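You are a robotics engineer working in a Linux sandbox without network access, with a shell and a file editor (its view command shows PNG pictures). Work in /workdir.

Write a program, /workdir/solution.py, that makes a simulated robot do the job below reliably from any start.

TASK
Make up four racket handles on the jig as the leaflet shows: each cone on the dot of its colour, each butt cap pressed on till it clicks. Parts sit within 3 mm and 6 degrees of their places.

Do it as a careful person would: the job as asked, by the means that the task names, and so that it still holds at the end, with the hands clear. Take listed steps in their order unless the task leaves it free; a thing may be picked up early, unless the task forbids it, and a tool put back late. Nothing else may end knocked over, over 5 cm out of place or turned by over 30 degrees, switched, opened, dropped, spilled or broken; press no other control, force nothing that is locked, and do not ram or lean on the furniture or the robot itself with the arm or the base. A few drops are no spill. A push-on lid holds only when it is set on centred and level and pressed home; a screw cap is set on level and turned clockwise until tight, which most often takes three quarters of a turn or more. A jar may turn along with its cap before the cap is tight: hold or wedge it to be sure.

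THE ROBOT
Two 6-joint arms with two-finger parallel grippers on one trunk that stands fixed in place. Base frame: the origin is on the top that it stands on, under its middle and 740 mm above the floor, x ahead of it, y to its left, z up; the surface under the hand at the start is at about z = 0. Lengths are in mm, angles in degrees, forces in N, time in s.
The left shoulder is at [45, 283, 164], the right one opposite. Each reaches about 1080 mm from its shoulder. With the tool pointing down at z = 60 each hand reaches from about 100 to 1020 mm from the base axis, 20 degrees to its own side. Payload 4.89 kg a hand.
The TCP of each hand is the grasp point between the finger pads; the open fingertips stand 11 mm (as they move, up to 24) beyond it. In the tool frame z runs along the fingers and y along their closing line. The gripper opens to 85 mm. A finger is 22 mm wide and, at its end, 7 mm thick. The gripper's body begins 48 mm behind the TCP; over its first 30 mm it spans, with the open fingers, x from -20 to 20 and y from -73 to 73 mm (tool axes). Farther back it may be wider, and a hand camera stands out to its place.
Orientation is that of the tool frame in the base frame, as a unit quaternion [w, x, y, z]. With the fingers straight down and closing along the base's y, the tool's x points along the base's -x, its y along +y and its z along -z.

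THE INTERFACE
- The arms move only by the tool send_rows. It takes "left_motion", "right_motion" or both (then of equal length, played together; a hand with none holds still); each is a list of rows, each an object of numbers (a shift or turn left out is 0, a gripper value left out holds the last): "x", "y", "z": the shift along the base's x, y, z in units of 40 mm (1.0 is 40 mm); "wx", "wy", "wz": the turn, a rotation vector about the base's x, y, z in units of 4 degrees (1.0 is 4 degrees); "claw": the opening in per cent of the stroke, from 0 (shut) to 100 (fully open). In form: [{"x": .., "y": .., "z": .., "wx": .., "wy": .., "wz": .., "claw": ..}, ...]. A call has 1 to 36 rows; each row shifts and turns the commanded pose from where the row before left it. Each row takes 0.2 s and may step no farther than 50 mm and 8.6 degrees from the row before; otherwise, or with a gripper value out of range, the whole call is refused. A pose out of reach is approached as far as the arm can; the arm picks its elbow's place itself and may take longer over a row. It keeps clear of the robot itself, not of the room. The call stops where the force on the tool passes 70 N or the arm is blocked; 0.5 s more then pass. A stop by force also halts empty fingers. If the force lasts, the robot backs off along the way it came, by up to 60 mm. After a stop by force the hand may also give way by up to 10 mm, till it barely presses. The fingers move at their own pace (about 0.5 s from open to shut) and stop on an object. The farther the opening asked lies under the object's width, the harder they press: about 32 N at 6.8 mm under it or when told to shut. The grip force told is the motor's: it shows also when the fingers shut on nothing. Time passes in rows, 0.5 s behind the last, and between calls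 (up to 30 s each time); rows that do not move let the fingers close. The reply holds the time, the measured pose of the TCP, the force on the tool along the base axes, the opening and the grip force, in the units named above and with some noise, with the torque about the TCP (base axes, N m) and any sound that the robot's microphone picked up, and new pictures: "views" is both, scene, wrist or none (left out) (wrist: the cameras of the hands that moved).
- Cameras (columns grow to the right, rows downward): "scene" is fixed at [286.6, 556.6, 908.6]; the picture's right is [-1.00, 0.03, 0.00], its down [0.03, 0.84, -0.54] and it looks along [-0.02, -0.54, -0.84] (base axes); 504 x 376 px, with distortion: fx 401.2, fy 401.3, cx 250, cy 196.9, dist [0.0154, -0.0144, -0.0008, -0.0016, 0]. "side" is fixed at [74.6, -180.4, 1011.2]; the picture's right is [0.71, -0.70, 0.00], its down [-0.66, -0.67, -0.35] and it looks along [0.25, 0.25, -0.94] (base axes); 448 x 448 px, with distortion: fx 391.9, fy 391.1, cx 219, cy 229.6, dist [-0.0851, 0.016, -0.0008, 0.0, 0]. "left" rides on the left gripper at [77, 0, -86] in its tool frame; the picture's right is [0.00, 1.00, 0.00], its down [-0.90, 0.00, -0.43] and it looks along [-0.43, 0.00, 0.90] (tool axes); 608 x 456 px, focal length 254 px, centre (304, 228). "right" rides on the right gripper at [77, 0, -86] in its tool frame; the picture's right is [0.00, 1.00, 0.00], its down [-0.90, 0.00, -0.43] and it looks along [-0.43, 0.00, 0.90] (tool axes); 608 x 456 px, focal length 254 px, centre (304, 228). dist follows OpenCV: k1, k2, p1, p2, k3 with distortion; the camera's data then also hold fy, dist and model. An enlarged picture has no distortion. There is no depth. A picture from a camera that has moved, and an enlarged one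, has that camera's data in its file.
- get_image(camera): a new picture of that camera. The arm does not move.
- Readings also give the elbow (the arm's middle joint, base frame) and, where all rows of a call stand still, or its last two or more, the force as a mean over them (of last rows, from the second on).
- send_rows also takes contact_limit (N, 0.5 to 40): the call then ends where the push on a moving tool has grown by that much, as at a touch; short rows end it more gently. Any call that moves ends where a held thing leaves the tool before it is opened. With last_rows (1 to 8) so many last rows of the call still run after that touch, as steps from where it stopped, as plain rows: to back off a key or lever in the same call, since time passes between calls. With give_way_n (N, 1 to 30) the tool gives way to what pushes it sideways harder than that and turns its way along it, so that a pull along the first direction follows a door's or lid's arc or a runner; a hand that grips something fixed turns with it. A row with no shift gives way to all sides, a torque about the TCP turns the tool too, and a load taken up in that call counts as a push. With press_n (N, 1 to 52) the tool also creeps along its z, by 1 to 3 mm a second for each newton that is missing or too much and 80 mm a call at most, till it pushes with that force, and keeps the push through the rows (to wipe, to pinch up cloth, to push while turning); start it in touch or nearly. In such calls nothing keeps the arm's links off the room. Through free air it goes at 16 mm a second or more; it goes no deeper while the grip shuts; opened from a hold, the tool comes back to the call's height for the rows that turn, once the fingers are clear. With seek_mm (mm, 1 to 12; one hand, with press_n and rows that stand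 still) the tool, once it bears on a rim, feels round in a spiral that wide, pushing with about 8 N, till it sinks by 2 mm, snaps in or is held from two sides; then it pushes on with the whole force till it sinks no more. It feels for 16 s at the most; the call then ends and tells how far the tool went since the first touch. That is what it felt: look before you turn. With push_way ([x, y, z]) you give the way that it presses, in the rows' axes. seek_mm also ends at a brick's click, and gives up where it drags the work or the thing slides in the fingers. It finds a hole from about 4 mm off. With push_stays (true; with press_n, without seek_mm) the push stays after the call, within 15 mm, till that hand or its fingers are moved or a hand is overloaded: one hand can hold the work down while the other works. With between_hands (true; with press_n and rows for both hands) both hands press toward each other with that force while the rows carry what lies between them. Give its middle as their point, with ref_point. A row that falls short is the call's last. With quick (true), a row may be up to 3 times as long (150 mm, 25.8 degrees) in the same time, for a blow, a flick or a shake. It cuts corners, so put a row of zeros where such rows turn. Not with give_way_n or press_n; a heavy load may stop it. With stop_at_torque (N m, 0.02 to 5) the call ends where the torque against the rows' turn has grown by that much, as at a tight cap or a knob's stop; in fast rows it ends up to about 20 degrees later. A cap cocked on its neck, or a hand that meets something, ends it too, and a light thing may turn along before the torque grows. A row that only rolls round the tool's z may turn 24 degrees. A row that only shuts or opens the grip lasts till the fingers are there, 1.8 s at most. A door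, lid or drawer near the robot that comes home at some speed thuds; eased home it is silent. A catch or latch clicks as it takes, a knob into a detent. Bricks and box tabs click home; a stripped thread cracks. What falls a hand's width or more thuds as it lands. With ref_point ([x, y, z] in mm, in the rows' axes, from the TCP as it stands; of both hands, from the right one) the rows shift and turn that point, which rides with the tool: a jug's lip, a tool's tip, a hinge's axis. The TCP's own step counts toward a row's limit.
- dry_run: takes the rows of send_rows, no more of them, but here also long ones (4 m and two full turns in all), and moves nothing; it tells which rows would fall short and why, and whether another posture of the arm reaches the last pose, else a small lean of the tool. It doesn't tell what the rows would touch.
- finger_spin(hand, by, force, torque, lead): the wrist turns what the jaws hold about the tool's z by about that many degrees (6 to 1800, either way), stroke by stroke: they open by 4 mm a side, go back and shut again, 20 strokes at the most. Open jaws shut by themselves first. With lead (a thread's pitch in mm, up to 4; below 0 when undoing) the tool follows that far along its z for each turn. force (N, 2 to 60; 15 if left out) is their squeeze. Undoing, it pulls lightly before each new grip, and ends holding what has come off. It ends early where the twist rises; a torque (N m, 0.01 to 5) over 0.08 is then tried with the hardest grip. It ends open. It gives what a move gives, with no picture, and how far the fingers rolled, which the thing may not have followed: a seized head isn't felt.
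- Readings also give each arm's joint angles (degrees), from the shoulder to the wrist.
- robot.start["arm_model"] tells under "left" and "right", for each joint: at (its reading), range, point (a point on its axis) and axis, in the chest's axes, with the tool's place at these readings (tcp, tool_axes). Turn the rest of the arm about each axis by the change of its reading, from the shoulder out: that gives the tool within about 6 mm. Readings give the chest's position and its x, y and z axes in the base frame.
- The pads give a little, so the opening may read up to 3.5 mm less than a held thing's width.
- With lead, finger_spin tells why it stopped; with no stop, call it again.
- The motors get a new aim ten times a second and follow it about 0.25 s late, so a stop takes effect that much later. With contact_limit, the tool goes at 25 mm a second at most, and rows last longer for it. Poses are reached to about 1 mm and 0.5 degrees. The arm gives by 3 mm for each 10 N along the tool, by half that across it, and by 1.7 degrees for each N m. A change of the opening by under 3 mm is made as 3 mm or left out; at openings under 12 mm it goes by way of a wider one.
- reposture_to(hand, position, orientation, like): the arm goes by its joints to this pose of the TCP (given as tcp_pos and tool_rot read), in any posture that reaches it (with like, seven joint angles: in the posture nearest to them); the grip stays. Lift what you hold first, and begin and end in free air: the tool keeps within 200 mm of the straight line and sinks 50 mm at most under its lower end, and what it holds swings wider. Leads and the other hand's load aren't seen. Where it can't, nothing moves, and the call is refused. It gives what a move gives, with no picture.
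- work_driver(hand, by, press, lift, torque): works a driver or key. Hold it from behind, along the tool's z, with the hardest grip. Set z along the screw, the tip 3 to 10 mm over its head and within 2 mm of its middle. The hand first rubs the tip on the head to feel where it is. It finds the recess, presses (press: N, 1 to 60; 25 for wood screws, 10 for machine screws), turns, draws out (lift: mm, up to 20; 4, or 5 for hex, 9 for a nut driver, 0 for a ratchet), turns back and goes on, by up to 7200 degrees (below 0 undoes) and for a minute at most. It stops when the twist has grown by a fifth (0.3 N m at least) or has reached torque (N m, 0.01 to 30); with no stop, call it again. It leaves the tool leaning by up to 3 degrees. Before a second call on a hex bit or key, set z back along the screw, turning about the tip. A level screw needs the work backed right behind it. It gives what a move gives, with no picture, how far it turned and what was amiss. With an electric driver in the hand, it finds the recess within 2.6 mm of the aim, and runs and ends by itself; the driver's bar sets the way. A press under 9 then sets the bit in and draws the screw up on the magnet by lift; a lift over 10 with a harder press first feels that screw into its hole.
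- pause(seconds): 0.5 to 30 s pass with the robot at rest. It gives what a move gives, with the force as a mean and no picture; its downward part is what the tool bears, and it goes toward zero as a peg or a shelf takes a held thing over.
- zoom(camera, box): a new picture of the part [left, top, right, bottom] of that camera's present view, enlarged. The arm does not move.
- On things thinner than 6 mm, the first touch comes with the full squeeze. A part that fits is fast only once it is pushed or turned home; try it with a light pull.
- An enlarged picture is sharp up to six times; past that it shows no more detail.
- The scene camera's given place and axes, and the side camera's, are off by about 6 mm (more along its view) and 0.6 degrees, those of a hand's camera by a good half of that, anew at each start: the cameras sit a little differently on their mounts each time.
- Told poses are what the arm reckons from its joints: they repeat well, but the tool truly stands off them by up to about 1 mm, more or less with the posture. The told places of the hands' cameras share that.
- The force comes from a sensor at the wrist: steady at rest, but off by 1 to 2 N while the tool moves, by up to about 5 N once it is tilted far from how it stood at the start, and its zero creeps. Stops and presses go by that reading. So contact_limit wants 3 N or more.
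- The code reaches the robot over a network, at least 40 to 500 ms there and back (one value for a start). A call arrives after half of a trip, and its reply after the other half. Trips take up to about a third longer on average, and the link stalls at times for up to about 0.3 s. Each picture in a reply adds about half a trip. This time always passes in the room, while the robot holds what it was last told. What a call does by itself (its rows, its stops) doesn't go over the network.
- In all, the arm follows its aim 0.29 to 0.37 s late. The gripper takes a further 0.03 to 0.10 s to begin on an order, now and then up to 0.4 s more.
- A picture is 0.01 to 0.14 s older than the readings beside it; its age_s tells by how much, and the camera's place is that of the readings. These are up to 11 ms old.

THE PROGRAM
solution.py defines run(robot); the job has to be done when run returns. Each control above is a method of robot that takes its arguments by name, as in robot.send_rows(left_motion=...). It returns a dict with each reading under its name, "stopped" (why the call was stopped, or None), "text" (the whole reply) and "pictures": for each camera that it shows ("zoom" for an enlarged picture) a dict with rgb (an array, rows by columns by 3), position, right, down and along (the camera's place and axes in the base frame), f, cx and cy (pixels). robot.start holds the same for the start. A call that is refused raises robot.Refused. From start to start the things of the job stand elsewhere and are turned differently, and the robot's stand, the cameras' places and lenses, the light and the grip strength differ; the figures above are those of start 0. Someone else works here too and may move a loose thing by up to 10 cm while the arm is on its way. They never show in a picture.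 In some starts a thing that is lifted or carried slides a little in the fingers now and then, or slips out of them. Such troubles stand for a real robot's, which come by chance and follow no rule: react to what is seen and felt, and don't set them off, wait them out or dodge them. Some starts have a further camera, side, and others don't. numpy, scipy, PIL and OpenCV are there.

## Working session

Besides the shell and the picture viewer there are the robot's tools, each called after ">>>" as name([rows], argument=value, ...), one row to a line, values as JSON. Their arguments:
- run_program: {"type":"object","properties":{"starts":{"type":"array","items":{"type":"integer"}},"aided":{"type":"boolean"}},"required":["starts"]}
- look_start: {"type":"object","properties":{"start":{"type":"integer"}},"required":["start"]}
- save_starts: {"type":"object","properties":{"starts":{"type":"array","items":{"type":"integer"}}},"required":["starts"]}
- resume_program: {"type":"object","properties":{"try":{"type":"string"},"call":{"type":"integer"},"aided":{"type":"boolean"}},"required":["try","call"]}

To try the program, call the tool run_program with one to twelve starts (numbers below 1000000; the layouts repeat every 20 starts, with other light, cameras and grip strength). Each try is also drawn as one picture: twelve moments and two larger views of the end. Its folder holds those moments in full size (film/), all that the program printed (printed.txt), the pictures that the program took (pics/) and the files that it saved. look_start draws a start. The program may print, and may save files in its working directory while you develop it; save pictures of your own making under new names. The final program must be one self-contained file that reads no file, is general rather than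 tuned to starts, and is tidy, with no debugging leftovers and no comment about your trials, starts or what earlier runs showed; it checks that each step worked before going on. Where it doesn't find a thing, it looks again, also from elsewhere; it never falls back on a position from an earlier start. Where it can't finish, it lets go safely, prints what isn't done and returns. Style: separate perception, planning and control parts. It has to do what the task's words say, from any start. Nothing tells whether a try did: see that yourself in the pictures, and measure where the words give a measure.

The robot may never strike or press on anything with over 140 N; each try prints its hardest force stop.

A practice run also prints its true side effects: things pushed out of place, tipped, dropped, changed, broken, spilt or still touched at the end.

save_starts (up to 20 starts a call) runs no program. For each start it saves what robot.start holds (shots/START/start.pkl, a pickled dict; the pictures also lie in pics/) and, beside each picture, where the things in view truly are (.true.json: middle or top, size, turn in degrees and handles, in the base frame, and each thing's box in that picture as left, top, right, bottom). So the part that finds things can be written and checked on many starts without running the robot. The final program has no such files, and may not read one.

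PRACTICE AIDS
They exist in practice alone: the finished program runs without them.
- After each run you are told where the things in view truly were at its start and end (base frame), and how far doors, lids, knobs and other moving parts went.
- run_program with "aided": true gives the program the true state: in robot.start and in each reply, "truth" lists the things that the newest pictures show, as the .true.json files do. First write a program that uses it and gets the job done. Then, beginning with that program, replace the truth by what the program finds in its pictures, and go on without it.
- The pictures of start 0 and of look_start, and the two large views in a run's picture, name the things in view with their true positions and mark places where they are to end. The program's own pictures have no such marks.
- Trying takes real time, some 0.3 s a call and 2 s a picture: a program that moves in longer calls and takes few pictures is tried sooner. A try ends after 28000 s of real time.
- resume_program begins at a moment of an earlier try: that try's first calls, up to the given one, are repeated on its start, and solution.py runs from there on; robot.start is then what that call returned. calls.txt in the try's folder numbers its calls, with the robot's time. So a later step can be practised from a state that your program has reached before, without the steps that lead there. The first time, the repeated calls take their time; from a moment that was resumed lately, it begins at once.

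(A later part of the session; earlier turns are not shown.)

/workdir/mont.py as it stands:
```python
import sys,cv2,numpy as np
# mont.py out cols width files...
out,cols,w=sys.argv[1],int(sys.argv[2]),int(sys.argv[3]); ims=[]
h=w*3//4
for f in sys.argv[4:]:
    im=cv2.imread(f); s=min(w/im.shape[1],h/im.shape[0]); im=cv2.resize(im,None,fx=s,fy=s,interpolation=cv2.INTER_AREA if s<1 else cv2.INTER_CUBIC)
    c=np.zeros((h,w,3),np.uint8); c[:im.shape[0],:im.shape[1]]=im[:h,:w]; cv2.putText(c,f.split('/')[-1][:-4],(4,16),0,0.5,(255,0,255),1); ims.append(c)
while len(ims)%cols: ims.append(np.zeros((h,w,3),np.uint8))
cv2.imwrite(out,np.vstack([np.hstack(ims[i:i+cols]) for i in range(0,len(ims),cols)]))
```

```bash
cd /workdir && cat dev/tail.py dev/drop.py dev/lib.py dev/reg.py dev/q5.py dev/p7.py dev/lg.sh; ls; ls dev; ls runs 2>/dev/null | head -80
```

```text
# ---- development only ----
import pickle as _pk, time as _tm, traceback as _tb
np.set_printoptions(precision=1, suppress=True, linewidth=200)
_S = dict(n=0, truth=[], t0=_tm.time(), rec=[], save=True, rgb=None)
_NAMES = {'cone': 'handle cone', 'handle': 'wooden handle', 'butt cap': 'butt cap', 'jig': 'handle jig'}
def _log(*a):
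    with open('log.txt', 'a') as f: print(f"[{_S['n']:3d} {_tm.time() - _S['t0']:4.0f}s]", *a, file=f)
def _err(th, pose=None):
    c = [k for k in _S['truth'] if k['name'] == _NAMES.get(th.shape.name, th.shape.name)]
    if pose is not None: th = replace(th, pose=pose)
    if not c: return ''
    k = min(c, key=lambda k: length(th.centre[:2] - k['centre'][:2]) + abs(th.centre[2] - k['centre'][2]) * .3)
    return f" ERR {th.centre - k['centre']} yaw {(heading(th.pose) - k['yaw'] + 22.5) % 45 - 22.5:.1f} tilt {k['tilt']}"
def _d(th, pose=None):
    t = th if pose is None else replace(th, pose=pose)
    return f"{th.label} {t.centre} h{heading(t.pose):.1f} t{t.tilt:.1f} s{th.score:.2f}" + _err(t)
def _draw(view, things, name):
    if not _S['save']: return
    im = np.ascontiguousarray(view.rgb[..., ::-1]).copy()
    for t in things:
        pl = inverse(view.eye) @ t.pose
        for u in view.pixels(carry(pl, outline(view, t.shape, pl, 60)[0])) - .5:
            if np.abs(u).max() < 1e4: cv2.circle(im, tuple((u * 16).round().astype(int)), 14, (255, 0, 255), -1, cv2.LINE_AA, 4)
    cv2.imwrite(f"o{_S['n']:03d}_{name}.jpg", im)
_vi = View.__init__
def _vinit(self, picture, *a, **k):
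    _vi(self, picture, *a, **k); self.rgb = picture['rgb']; self.n = _S['n']; self.whole = a[2] if len(a) > 2 else None
def _plain(x):
    if isinstance(x, View): return ('View', x.n, x.whole and x.whole.n, x.camera.mount, x.camera.balance, _plain(x.masks))
    if isinstance(x, Thing): return ('Thing', x.shape.name, x.pose, x.colour, x.score, id(x), [(p.corners, p.cylinder) for p in x.shape.pieces] if x.shape.name in ('rod', 'gripper', 'heap') else None)
    if isinstance(x, Bench): return ('Bench', {k: _plain(v) for k, v in vars(x).items() if k != 'seated'}, [(s.name, k) for s, k in x.seated])
    if isinstance(x, list): return [_plain(y) for y in x]
    if isinstance(x, Camera): return ('Camera',)
    if callable(x): return ('fn', x.__name__)
    return x
def _case(name, a):
    if _S['save']:
        with open('cases.pkl', 'ab') as f: _pk.dump((name, _S['n'], _plain(list(a)), _S['truth']), f)
View.__init__ = _vinit
_call = Link.call
def _c(self, control, **a):
    r = _call(self, control, **a); _S['n'] += 1
    if r.get('truth'): _S['truth'] = r['truth']['things'] if isinstance(r['truth'], dict) else r['truth']
    if _S['save']:
        rr = dict(r); rr['pictures'] = {k: {**p, 'rgb': cv2.imencode('.png', p['rgb'])[1]} for k, p in (r.get('pictures') or {}).items()}
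        with open('rec.pkl', 'ab') as f: _pk.dump((control, a, rr), f)
    heard = [l for l in r['text'].splitlines() if not l.startswith(('time', 'left', 'right', 'chest', 'stopped', 'truth', 'head pan'))]
    if control == 'send_rows':
        h = 'left' if 'left_motion' in a else 'right'; o = {k: v for k, v in a.items() if 'motion' not in k}
        if r['stopped'] or heard or 'press_n' in o:
            _log('    ', h, o, r[h + '_tcp_pos'], 'F', r[h + '_ft_force'], 'w', r[h + '_width'], (r['stopped'] or '')[:70], [x[:150] for x in heard])
    if control == 'dry_run' and 'every row is in reach' not in r['text']: _log('  DRY', r['text'][:400])
    return r
Link.call = _c
def _wrap(name, after):
    f = globals()[name]
    def g(*a, **k):
        _case(name, a)
        try: r = f(*a, **k)
        except Trouble as e:
            _log('  ', name, 'TROUBLE', e)
            if isinstance(a[0], View): _draw(a[0], [], name + '_bad')
            raise
        after(r, *a, **k); return r
    globals()[name] = g
def _a_survey(r, views, b):
    _log('survey', r, b.low, b.high, b.dots, [(c.shape.name, c.pose[:2, 3]) for c in b.clutter])
    for t in [b.jig] + b.boards + b.loose if b.jig else []: _log('     ', _d(t))
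    if b.jig: _draw(views[1], [b.jig] + b.boards + b.loose, 'survey')
_wrap('survey', _a_survey)
_wrap('measure_room', lambda *a: None)
_wrap('calibrate', lambda r, c, v, j: _log('calibrate', len(v), np.round(c.mount[:3, 3], 2).tolist(), np.round(difference(np.eye(4), c.mount)[1], 2).tolist()))
_wrap('examine', lambda r, v, p, b: (_log('  examine', _d(p)), _draw(v, [p], 'examine')))
_wrap('find_held', lambda r, v, l, t: (_log('  held', _d(r, t @ r.pose), 'moved', *difference(l.pose @ shift(z=l.shape.top), r.pose @ shift(z=l.shape.top))), _draw(v, [replace(r, pose=t @ r.pose)], 'held')))
_wrap('find_seated', lambda r, v, s, o: (_log('  seated', _d(r), 'off', r.centre - s.centre), _draw(v, [r], 'seated')))
_tr = track
def track(view, thing, *a):
    _case('track', (view, thing) + a); c = thing.centre; r = _tr(view, thing, *a)
    if not r or length(thing.centre - c) > 4 or thing.shape is JIG and length(thing.centre - c) > .7: _log('    track', r, _d(thing), 'moved', thing.centre - c)
    return r
def _wm(cls, name, before=None, after=None):
    f = getattr(cls, name)
    def g(self, *a, **k):
        if before: before(self, *a, **k)
        r = f(self, *a, **k)
        if after: after(self, r, *a, **k)
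        return r
    setattr(cls, name, g)
_wm(Job, 'finish_station', lambda j, s, k: _log('==', s.name, k))
_wm(Job, 'approach', None, lambda j, p, *a: _log('  plan', p and f'{p.side} c{p.cost:.1f} g{p.grasp.cost} open{p.grasp.opening} lean{lean(-p.pick.tool[:3, 2]):.0f} pick{p.pick.cost:.1f} {p.pick.tool[:3, 3]}'))
_wm(Job, 'lower', lambda j, seek: _log('  lower from', j.hand.held.pose[:3, 3], f't{j.hand.held.tilt:.1f}'), lambda j, r, seek: _log('  lower', r, j.hand.held.pose[:3, 3], 'F', j.link.readings[j.hand.side + '_ft_force']))
_wm(Planner, 'route', None, lambda p, r, side, g, *a: r is None and _log('  NOROUTE', side, g[:3, 3]))
_pr = print
def print(*a, **k):
    if 'file' not in k: _log('PRINT', *a)
    _pr(*a, **k)
_run = run
def run(robot):
    if _S['save']:
        with open('rec.pkl', 'wb') as f: _pk.dump(('start', {}, {k: v for k, v in robot.start.items() if k != 'pictures'}), f)
    try: _run(robot)
    except Exception:
        _log(_tb.format_exc()); raise


# ---- practice only: lets parts fall, to try the recovery ----
_N = Counter(); _rng = None
_put_on = Job.put_on
def _drop_put_on(self, station):
    global _rng
    hand = self.hand; shape = hand.load.shape
    _rng = _rng or np.random.default_rng(int(abs(self.bench.jig.centre[0]) * 1000))
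    _N[shape] += 1
    if _N[shape] in {CONE: (1, 4), HANDLE: (2, 5), CAP: (1, 3, 6)}[shape]:
        a = self.hand.pose; share = _rng.uniform(0, .6)
        for _ in range(20):
            p = a[:3, 3] + share * (self.bench.jig.centre - a[:3, 3]) * (1, 1, 0) + _rng.uniform(-40, 40, 3) * (1, 1, 0) + (0, 0, _rng.uniform(0, 50))
            goal = shift(*p) @ turn(*_rng.uniform(-25, 25, 2), 0) @ shift(*-a[:3, 3]) @ a
            if self.planner.arms[hand.side].posture(goal)[1] and self.planner.gaps(hand.side, self.planner.arms[hand.side].posture(goal[None])[0], 60, hand.load).min() > 10 and self.travel(hand.side, goal): break
        _log('DROP', hand.load.label, hand.held.centre)
        hand.send([{'claw': 60}, STILL, STILL])
    return _put_on(self, station)
Job.put_on = _drop_put_on
import sys,glob,pickle,time
sys.path.insert(0,'/workdir/dev')
from truth import *
exec(compile(''.join(open(f).read() for f in sorted(glob.glob('/workdir/src/*.py'))),'/workdir/src_all.py','exec'))
open('/workdir/src_all.py','w').write(''.join(open(f).read() for f in sorted(glob.glob('/workdir/src/*.py'))))
np.set_printoptions(precision=2,suppress=True,linewidth=170)
def toolpose(r,h):
    q=r[h+'_tool_rot']; T=shift(*r[h+'_tcp_pos']); T[:3,:3]=Rotation.from_quat([q[1],q[2],q[3],q[0]]).as_matrix(); return T
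def draw(rgb,view,things,area=None,k=1):
    im=cv2.resize(np.ascontiguousarray(rgb[...,::-1]),None,fx=k,fy=k,interpolation=cv2.INTER_CUBIC)
    if area is not None:
        m=cv2.resize(area,None,fx=k,fy=k)<.5; im[m]=im[m]*.6+(70,0,40)
    for t in things:
        pl=inverse(view.eye)@t.pose; p,n=outline(view,t.shape,pl,70)
        for u in view.pixels(carry(pl,p))*k-.5:
            if np.abs(u).max()<1e4: cv2.circle(im,tuple((u*16).round().astype(int)),12,(255,0,255),-1,cv2.LINE_AA,4)
        u=view.project(t.centre)*k
        if np.abs(u).max()<1e4: cv2.putText(im,f'{t.score:.2f}',tuple(u.astype(int)),0,.4,(255,255,0),1)
    return im
_recs={}
def rec(run):
    if run not in _recs:
        out=[]
        with open(glob.glob(f'/workdir/runs/{run}*/rec.pkl')[0],'rb') as f:
            while True:
                try: out.append(pickle.load(f))
                except EOFError: break
        _recs.clear(); _recs[run]=out
    return _recs[run]
def P(run,n):
    p=dict(next(iter(rec(run)[n][2]['pictures'].values()))); p['rgb']=cv2.imdecode(p['rgb'],1); return p
_SH={s.name:s for s in (CONE,HANDLE,CAP,JIG,DOTS,TRAY,RACK,LEAFLET,POST)}
def cases(run,name=None,n=None):
    with open(glob.glob(f'/workdir/runs/{run}*/cases.pkl')[0],'rb') as f:
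        while True:
            try: c=pickle.load(f)
            except EOFError: return
            if name in (None,c[0]) and n in (None,c[1]):
                ids={}
                def un(x):
                    if isinstance(x,list): return [un(y) for y in x]
                    if not isinstance(x,tuple) or not isinstance(x[0],str): return x
                    if x[0]=='View':
                        cam=ids.setdefault(x[4].tobytes(),Camera()); cam.mount,cam.balance=x[3],x[4]; m=un(x[5])
                        p=P(run,x[1]); v=View(p,cam,m,x[2] and View(P(run,x[2]),cam,m)); v.rgb=p['rgb']; v.n=x[1]; return v
                    if x[0]=='Thing':
                        if x[5] not in ids: ids[x[5]]=Thing(Shape(x[1],[Piece(*p) for p in x[6]]) if x[6] else _SH[x[1]],x[2],x[3],x[4])
                        return ids[x[5]]
                    if x[0]=='Bench':
                        b=Bench(); vars(b).update({k:un(v) for k,v in x[1].items()}); b.seated={(_SH[s],k) for s,k in x[2]}; return b
                    return x
                yield c[0],c[1],un(c[2]),c[3]
from lib import *
from multiprocessing import Pool
NM={'cone':'handle cone','handle':'wooden handle','butt cap':'butt cap','jig':'handle jig'}
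def err(th,truth):
    c=[k for k in truth if k['name']==NM.get(th.shape.name,th.shape.name)]
    if not c: return None,None
    w=np.array([1,1,th.shape in PARTS]); k=min(c,key=lambda k:length((th.centre-k['centre'])*w)); return length((th.centre-k['centre'])*w),k
def one(run):
    out=[];S={}
    for name,n,a,truth in cases(run):
        if name not in KINDS: continue
        try:
            if name=='track':
                view,th,others,g=a; e0,_=err(th,truth)
                b=Bench(); b.boards=BO.get(run,[]); g=flat if g[1]=='flat' else b.ground
                ok=track(view,th,others,g)
                if not ok:
                    if e0 is not None and e0<5: out.append(f'{n} track MISS {th.label}')
                    continue
                res=[th]
            elif name=='examine':
                BO[run]=a[2].boards; examine(*a); res=[a[1]]
            elif name=='find_held':
                r=find_held(*a); res=[replace(r,pose=a[2]@r.pose)]
            elif name=='find_seated': res=[find_seated(*a)]
            elif name=='survey':
                ok=survey(*a); BO[run]=a[1].boards; res=[a[1].jig]+a[1].boards+a[1].loose
                if not ok or len(a[1].boards)<2: out.append(f'{n} survey INCOMPLETE {len(a[1].loose)} {len(a[1].boards)}')
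        except Trouble as e: out.append(f'{n} {name} TROUBLE {e}'); continue
        for th in res:
            e,k=err(th,truth)
            if e is None: continue
            S.setdefault((name,th.shape.name),[]).append((e,th.score))
            if e>{'survey':9,'track':6}.get(name,3) or th.score<.55: out.append(f"{n} {name} {th.label} e{e:.1f} s{th.score:.2f} t{th.tilt:.0f}/{k['tilt']}")
    return run,out,S
BO={}
KINDS=sys.argv[2].split(',') if len(sys.argv)>2 else ('track','examine','find_held','find_seated','survey')
if __name__=='__main__':
    cv2.setNumThreads(1)
    runs=sorted(f.split('/')[-2] for f in glob.glob(f'runs/{sys.argv[1]}*/cases.pkl') if '016_start27' not in f); A={}
    for run,out,S in Pool(2).imap(one,runs):
        print(run,'; '.join(out)); sys.stdout.flush()
        for k,v in S.items(): A.setdefault(k,[]).extend(v)
    for k in sorted(A):
        v=np.array(A[k]); print(k,len(v),'err',np.percentile(v[:,0],(50,95,100)).round(1),'score',np.percentile(v[:,1],(0,5,50)))
from lib import *
for run,n in (('018_start30',619),('018_start30',643),('018_start30',676),('018_start30',774),('018_start30',873),('018_start35',675)):
  for name,n,a,tr in cases(run,'examine',n):
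    v,part,b=a
    k=min((k for k in tr if k['name']=='butt cap'),key=lambda k:length(part.centre-k['centre']))
    print(run,n,'prior',part.centre,round(part.tilt),k['centre'],k['yaw'],k['tilt'])
    area=v.open_area([o for o in b.loose+b.assembly() if o is not part],part)
    t=replace(part,pose=shift(*k['centre'])@shift(z=-.5)@turn(z=k['yaw'])@turn(y=180)@shift(z=-7.5))
    f=fit(v,area,t,(3,3,0,0,0,10),2); print('   from truth',f.centre,f.score,support(v,area,f))
    for x in search(v,area,part,part.centre[:2]-10,part.centre[:2]+10,b.ground,[0,22,90,180],1): print('   ',x.centre,round(x.tilt),round(heading(x.pose)),round(x.score,2))
    cv2.imwrite(f'v/f{n}.png',np.hstack([draw(v.rgb,v,[f],area),cv2.cvtColor((v.tone('dark')*255).astype(np.uint8),cv2.COLOR_GRAY2BGR)]))
from lib import *
st=pickle.load(open('shots/15/start.pkl','rb'))
arms={h:Arm(st['arm_model'][h],np.array(st['chest position'])) for h in SIDES}
def bench(s):
    t=truth(s); b=Bench()
    if 'cone board' in t: d=np.round((np.array(t['cone board'][0]['centre'][:2])-(250,-245))/50)*50
    else: d=np.array(t['red t-shirt'][0]['centre'][:2])-(267,-544)
    b.low=np.array([-60,-654+d[1]]); b.high=np.array([640,704])+d
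    lf=t['handle leaflet'][0]['centre']
    b.clutter=[Thing(LEAFLET,shift(lf[0]-96,lf[1])@turn(y=-LEAFLET_SLOPE))]
    for c,a,(x,y) in (((269,-550),36,(52,90)),((270,578),90,(64,70))): b.clutter.append(Thing(Shape('heap',[block((-x,x),(-y,y),(0,90))]),shift(*(d+c))@turn(z=a)))
    j=t['handle jig'][0]; b.jig=Thing(JIG,shift(*j['centre'][:2])@turn(z=j['yaw'])); b.dots=list(COLOURS)
    hs=np.array([k['centre'][:2] for k in t['wooden handle']]); e=hs[2]-hs[0]
    b.boards=[Thing(TRAY,shift(*(d+(250,-245)))),Thing(RACK,shift(*hs.mean(0))@turn(z=np.degrees(np.arctan2(e[1],e[0]))))]
    for name,shape in (('handle cone',CONE),('wooden handle',HANDLE),('butt cap',CAP)):
        for i,k in enumerate(t[name]):
            b.loose.append(Thing(shape,shift(*k['centre'])@turn(z=k['yaw'])@turn(y=k['tilt'])@shift(*-shape.middle),COLOURS[i] if shape is CONE else None))
    return b
def order(b):
    return sorted(range(4),key=lambda k:-min(length(b.seat(CAP,k).centre-a.shoulder) for a in arms.values()))
def sim(b):
    poses={}
    pl=Planner(b,arms,lambda s:poses[s]); poses.update(pl.parks); act=None
    def go(side,goal,op,load=None):
        nonlocal act
        t0=time.time()
        if act not in (None,side):
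            r=pl.route(act,pl.parks[act],40); poses[act]=pl.parks[act]
            if r is None: print('   NO PARK ROUTE')
        r=pl.route(side,goal,op,load); act=side; poses[side]=goal
        return 'NOROUTE' if r is None else f'{len(r)}/{time.time()-t0:.0f}s'
    for side in SIDES:
        out=[]
        for distance,roll in ((380, 0), (190, -135), (190, -45), (190, 45), (190, 135)):
            places=pl.viewpoints(side,b.jig.centre,distance); places.sort(key=lambda place: place.cost + abs(np.degrees(place.posture[5]) - roll) / 25)
            out.append(go(side,places[0].tool,85) if places else 'none')
        if any(o[0] in 'nN' for o in out): print('  cal',side,out)
    for shape in PARTS:
        out=[]
        for k in order(b):
            seat=b.seat(shape,k); parts=[p for p in b.loose if p.label==seat.label]; tg=pl.seating(seat); t0=time.time()
            plan=None; fails=Counter()
            for p in pl.plans(parts,tg,{s:1.5*(act not in (None,s)) for s in SIDES}):
                if fails[p.side,p.part]<3:
                    if pl.route(p.side,p.pick.tool@shift(z=-STANDOFF),p.grasp.opening) is not None: plan=p; break
                    fails[p.side,p.part]+=1
            if fails: out.append(f'FAILS {sum(fails.values())} {time.time()-t0:.0f}s')
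            if plan is None: out.append(f'NO PLAN t{[round(p.tilt) for p in parts]}'); b.loose.remove(parts[0]); b.seated.add((shape,k)); continue
            g=plan.grasp; r1=go(plan.side,plan.pick.tool@shift(z=-STANDOFF),g.opening)
            poses[plan.side]=shift(z=pl.lift(plan.part))@plan.pick.tool; b.loose.remove(plan.part)
            a=pl.by_effort(plan.side,pl.accesses(plan.side,tg,g.held,g.opening))[0]
            r2=go(plan.side,shift(z=tg.rise)@a.tool@shift(z=-tg.back),round(shape.width),replace(plan.part,pose=g.held))
            poses[plan.side]=a.tool@shift(z=-STANDOFF); b.seated.add((shape,k)); x=''
            if shape is CAP: x=''.join(s[0] for s in SIDES if pl.presses(s,seat)) or 'NOPRESS'
            out.append(f'{plan.side[0]} c{plan.cost:.0f} l{lean(-plan.pick.tool[:3,2]):.0f}/{lean(-a.tool[:3,2]):.0f} {r1} {r2} {x}')
        print('  ',shape.name[:4],' | '.join(out))
    go('left' if act=='right' else 'right',pl.parks['left' if act=='right' else 'right'],85)
if __name__=='__main__':
    for s in [int(a) for a in sys.argv[1:]]:
        print('==',s); sim(bench(s)); sys.stdout.flush()
#!/bin/sh
# lg.sh run from to : compact log
awk -v a=$2 -v b=$3 '{n=substr($0,2,4)+0; if (n>=a && n<=b) print}' runs/$1/log.txt | grep -v -E "board \[|      jig|contact_limit" | sed -e 's/  */ /g' -e "s/survey True .*/survey True/" -e "s/survey False .*/survey False/" | awk '/survey/{s=1;print;next} s&&/ERR/&&!/examine|track|held|seated/{ if ($0 ~ / s(1\.00|0\.[89])/ && $0 ~ /tilt 0$/ && $0 ~ / t[0-2]\.[0-9] /) next; print; next} {s=0;print}' | cut -c1-190
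build.sh
dev
mont.py
pics
runs
shots
solution.py
src
src_all.py
start0
tab.py
v
base.py
cal0_left.npy
cal0_right.npy
drop.py
geo1.py
geo2.py
geo3.py
geo4.py
geo5.py
kin.py
lg.sh
lib.py
mc.py
p1.py
p2.py
p3.py
p4.py
p5.py
p6.py
p7.py
probe_tail.py
q1.py
q2.py
q3.py
q4.py
q5.py
r1.py
r10.py
r11.py
r2.py
r3.py
r4.py
r5.py
r6.py
r7.py
r8.py
r9.py
reg.py
src_017
stat1.py
sub.py
tail.py
truth.py
002_start1
003_start0
004_start0
005_start0
006_start0
007_start15
008_start15
009_start10
009_start12
009_start14
009_start17
009_start18
009_start2
009_start4
009_start7
010_start0
011_start0
012_start0
013_start22
013_start24
013_start32
013_start34
014_start12
014_start18
014_start19
014_start34
014_start7
015_start10
015_start15
016_start21
016_start23
016_start25
016_start27
016_start28
016_start29
016_start33
016_start37
017_start20
017_start26
017_start27
017_start30
017_start31
017_start35
017_start36
017_start38
017_start39
018_start20
018_start30
018_start35
018_start39
```

```bash
cd /workdir && export OMP_NUM_THREADS=1 && cp -r src dev/src_018 && (time python dev/reg.py '01[3678]' > v/reg_base.txt 2>&1; tail -60 v/reg_base.txt | cut -c1-420)
```

```text
Still running in the background as job /tmp/bash_jobs.1000/3db793c4de6c (pid 6151).
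```

```bash
cd /workdir && export OMP_NUM_THREADS=1 && python dev/q5.py && python mont.py v/a.png 2 760 v/f619.png v/f643.png v/f676.png v/f774.png v/f873.png v/f675.png; cat v/reg_base.txt | cut -c1-300
```

```text
018_start30 619 prior [ 321.5  -200.63   17.56] 171 [323.0, -216.0, 16.0] -87.0 180
   from truth [ 323.82 -218.64   15.5 ] 0.5 (np.float64(0.5), np.float64(1.0))
    [ 320.79 -192.17   15.5 ] 0 -4 0.23
    [ 321.27 -193.3    15.5 ] 0 92 0.29
    [ 322.55 -206.82   24.72] 112 -97 0.29
    [ 322.14 -201.92   17.96] 170 176 0.39
018_start30 643 prior [ 325.19 -218.3    22.46] 145 [323.0, -216.0, 16.0] -87.0 180
   from truth [ 319.5  -214.59   15.5 ] 0.4636363636363636 (np.float64(0.4636363636363636), np.float64(1.0))
    [ 327.41 -219.1    22.27] 33 9 0.39
    [ 328.61 -220.13   23.47] 39 -45 0.41
    [ 325.72 -219.56   23.36] 86 -174 0.43
    [ 326.86 -218.63   19.29] 163 -178 0.43
018_start30 676 prior [ 325.06 -216.66   21.84] 146 [323.0, -216.0, 16.0] -87.0 180
   from truth [ 325.4  -216.54   15.5 ] 0.5769230769860573 (np.float64(0.5769230769860573), np.float64(1.0))
    [ 326.57 -216.11   21.94] 30 4 0.36
    [ 327.2  -215.31   21.72] 28 2 0.31
    [ 325.88 -215.45   22.71] 89 123 0.43
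    [ 322.52 -216.87   22.93] 135 -177 0.53
018_start30 774 prior [ 324.56 -213.67   16.62] 175 [323.0, -216.0, 16.0] -87.0 180
   from truth [ 323.53 -214.92   15.5 ] 0.4 (np.float64(0.4), np.float64(1.0))
    [ 322.85 -216.03   15.5 ] 0 2 0.38
    [ 326.08 -214.89   18.52] 12 -155 0.27
    [ 312.69 -227.71   24.2 ] 115 75 0.17
    [ 323.95 -214.63   15.65] 179 -178 0.38
018_start30 873 prior [ 324.23 -215.56   21.32] 153 [323.0, -216.0, 16.0] -87.0 180
   from truth [ 324.29 -214.93   15.5 ] 0.5636363636363636 (np.float64(0.5636363636363636), np.float64(1.0))
    [ 324.71 -213.47   21.8 ] 29 -5 0.31
    [ 326.03 -213.54   20.42] 21 49 0.26
    [ 325.5  -215.11   22.95] 87 -105 0.41
    [ 322.26 -217.2    22.68] 138 175 0.54
018_start35 675 prior [ 421.06 -147.27    9.78] 171 [415.0, -137.0, 8.0] 155.0 180
   from truth [ 417.71 -140.87    7.5 ] 0.7531870332349241 (np.float64(0.7531870332349241), np.float64(1.0))
    [ 417.68 -140.9     7.5 ] 0 22 0.55
    [ 419.66 -141.42    7.5 ] 0 124 0.66
    [ 423.25 -154.88   16.82] 104 -71 0.46
    [ 418.12 -142.25    7.99] 178 -158 0.72
013_start22 107 find_seated blue cone e2.0 s0.51 t0/0; 159 track butt cap e2.1 s0.53 t17/18; 160 examine yellow cone e4.6 s0.99 t80/80; 454 track MISS cone board
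013_start24 104 find_seated blue cone e1.4 s0.53 t0/0; 346 track butt cap e9.2 s0.70 t56/0
013_start32 127 find_seated blue cone e1.3 s0.53 t0/0; 210 track handle e7.5 s0.50 t1/0
013_start34 14 survey red cone e9.4 s1.00 t80/80; 14 survey butt cap e9.2 s1.00 t0/0; 14 survey butt cap e9.3 s0.95 t0/0; 103 find_seated blue cone e2.0 s0.55 t0/0; 107 track butt cap e11.5 s0.48 t28/0; 108 examine red cone e3.5 s1.00 t80/80
016_start21 102 find_seated blue cone e2.3 s0.54 t0/0; 219 track handle e2.6 s0.55 t2/0; 243 track handle e77.0 s0.71 t89/0; 244 examine TROUBLE the handle is not where it was; 248 track handle e74.5 s0.70 t95/0; 249 examine handle e77.3 s0.59 t89/0; 418 track MISS cone board
016_start23 14 survey handle e9.2 s0.96 t2/0; 103 find_seated blue cone e2.0 s0.51 t0/0
016_start25 126 find_seated blue cone e2.6 s0.51 t0/0; 405 find_held butt cap e3.1 s0.74 t5/1
016_start28 14 survey yellow cone e9.2 s1.00 t1/0; 14 survey green cone e9.4 s1.00 t0/0; 14 survey butt cap e9.3 s1.00 t20/22; 14 survey butt cap e9.0 s0.99 t21/24
016_start29 14 survey green cone e9.4 s1.00 t0/0; 127 find_seated blue cone e1.9 s0.53 t0/0; 149 find_seated yellow cone e1.7 s0.54 t0/0
016_start33 101 find_seated blue cone e1.6 s0.52 t0/0
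016_start37 83 track butt cap e85.8 s0.78 t71/0; 102 track butt cap e84.8 s0.78 t104/0; 148 track MISS cone board; 207 track handle e1.2 s0.55 t1/0
017_start20 16 survey yellow cone e10.3 s1.00 t1/0; 16 survey green cone e10.3 s1.00 t0/0; 16 survey butt cap e10.0 s0.96 t0/0; 16 survey butt cap e9.8 s0.89 t0/0; 16 survey butt cap e9.6 s1.00 t174/0; 16 survey butt cap e9.9 s0.83 t0/0; 105 find_seated blue cone e1.6 s0.52 t0/0
017_start26 16 survey jig e12.4 s0.98 t0/0; 16 survey blue cone e12.0 s1.00 t0/0; 16 survey red cone e12.3 s1.00 t1/0; 16 survey green cone e12.0 s1.00 t1/0; 16 survey handle e14.3 s0.91 t2/0; 16 survey handle e13.1 s0.91 t1/0; 16 survey handle e14.4 s0.87 t2/0; 16 survey butt cap e9.3 s0.98 t98/0; 
017_start27 16 survey red cone e12.3 s0.99 t0/0; 83 find_seated blue cone e1.9 s0.52 t0/0; 148 track handle e6.7 s0.92 t0/0
017_start30 16 survey jig e10.7 s0.98 t0/0; 16 survey red cone e10.9 s0.99 t0/0; 16 survey handle e12.5 s0.99 t1/0; 16 survey handle e13.8 s0.95 t1/0; 16 survey butt cap e10.7 s1.00 t0/0; 16 survey butt cap e11.1 s1.00 t0/0; 83 find_seated blue cone e1.6 s0.52 t0/0; 86 track butt cap e8.8 s1.00 t0/0
017_start31 408 track MISS cone board
017_start35 105 find_seated blue cone e1.6 s0.52 t0/0; 167 track handle e7.3 s0.91 t6/0; 289 examine butt cap e3.6 s0.68 t15/0
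```

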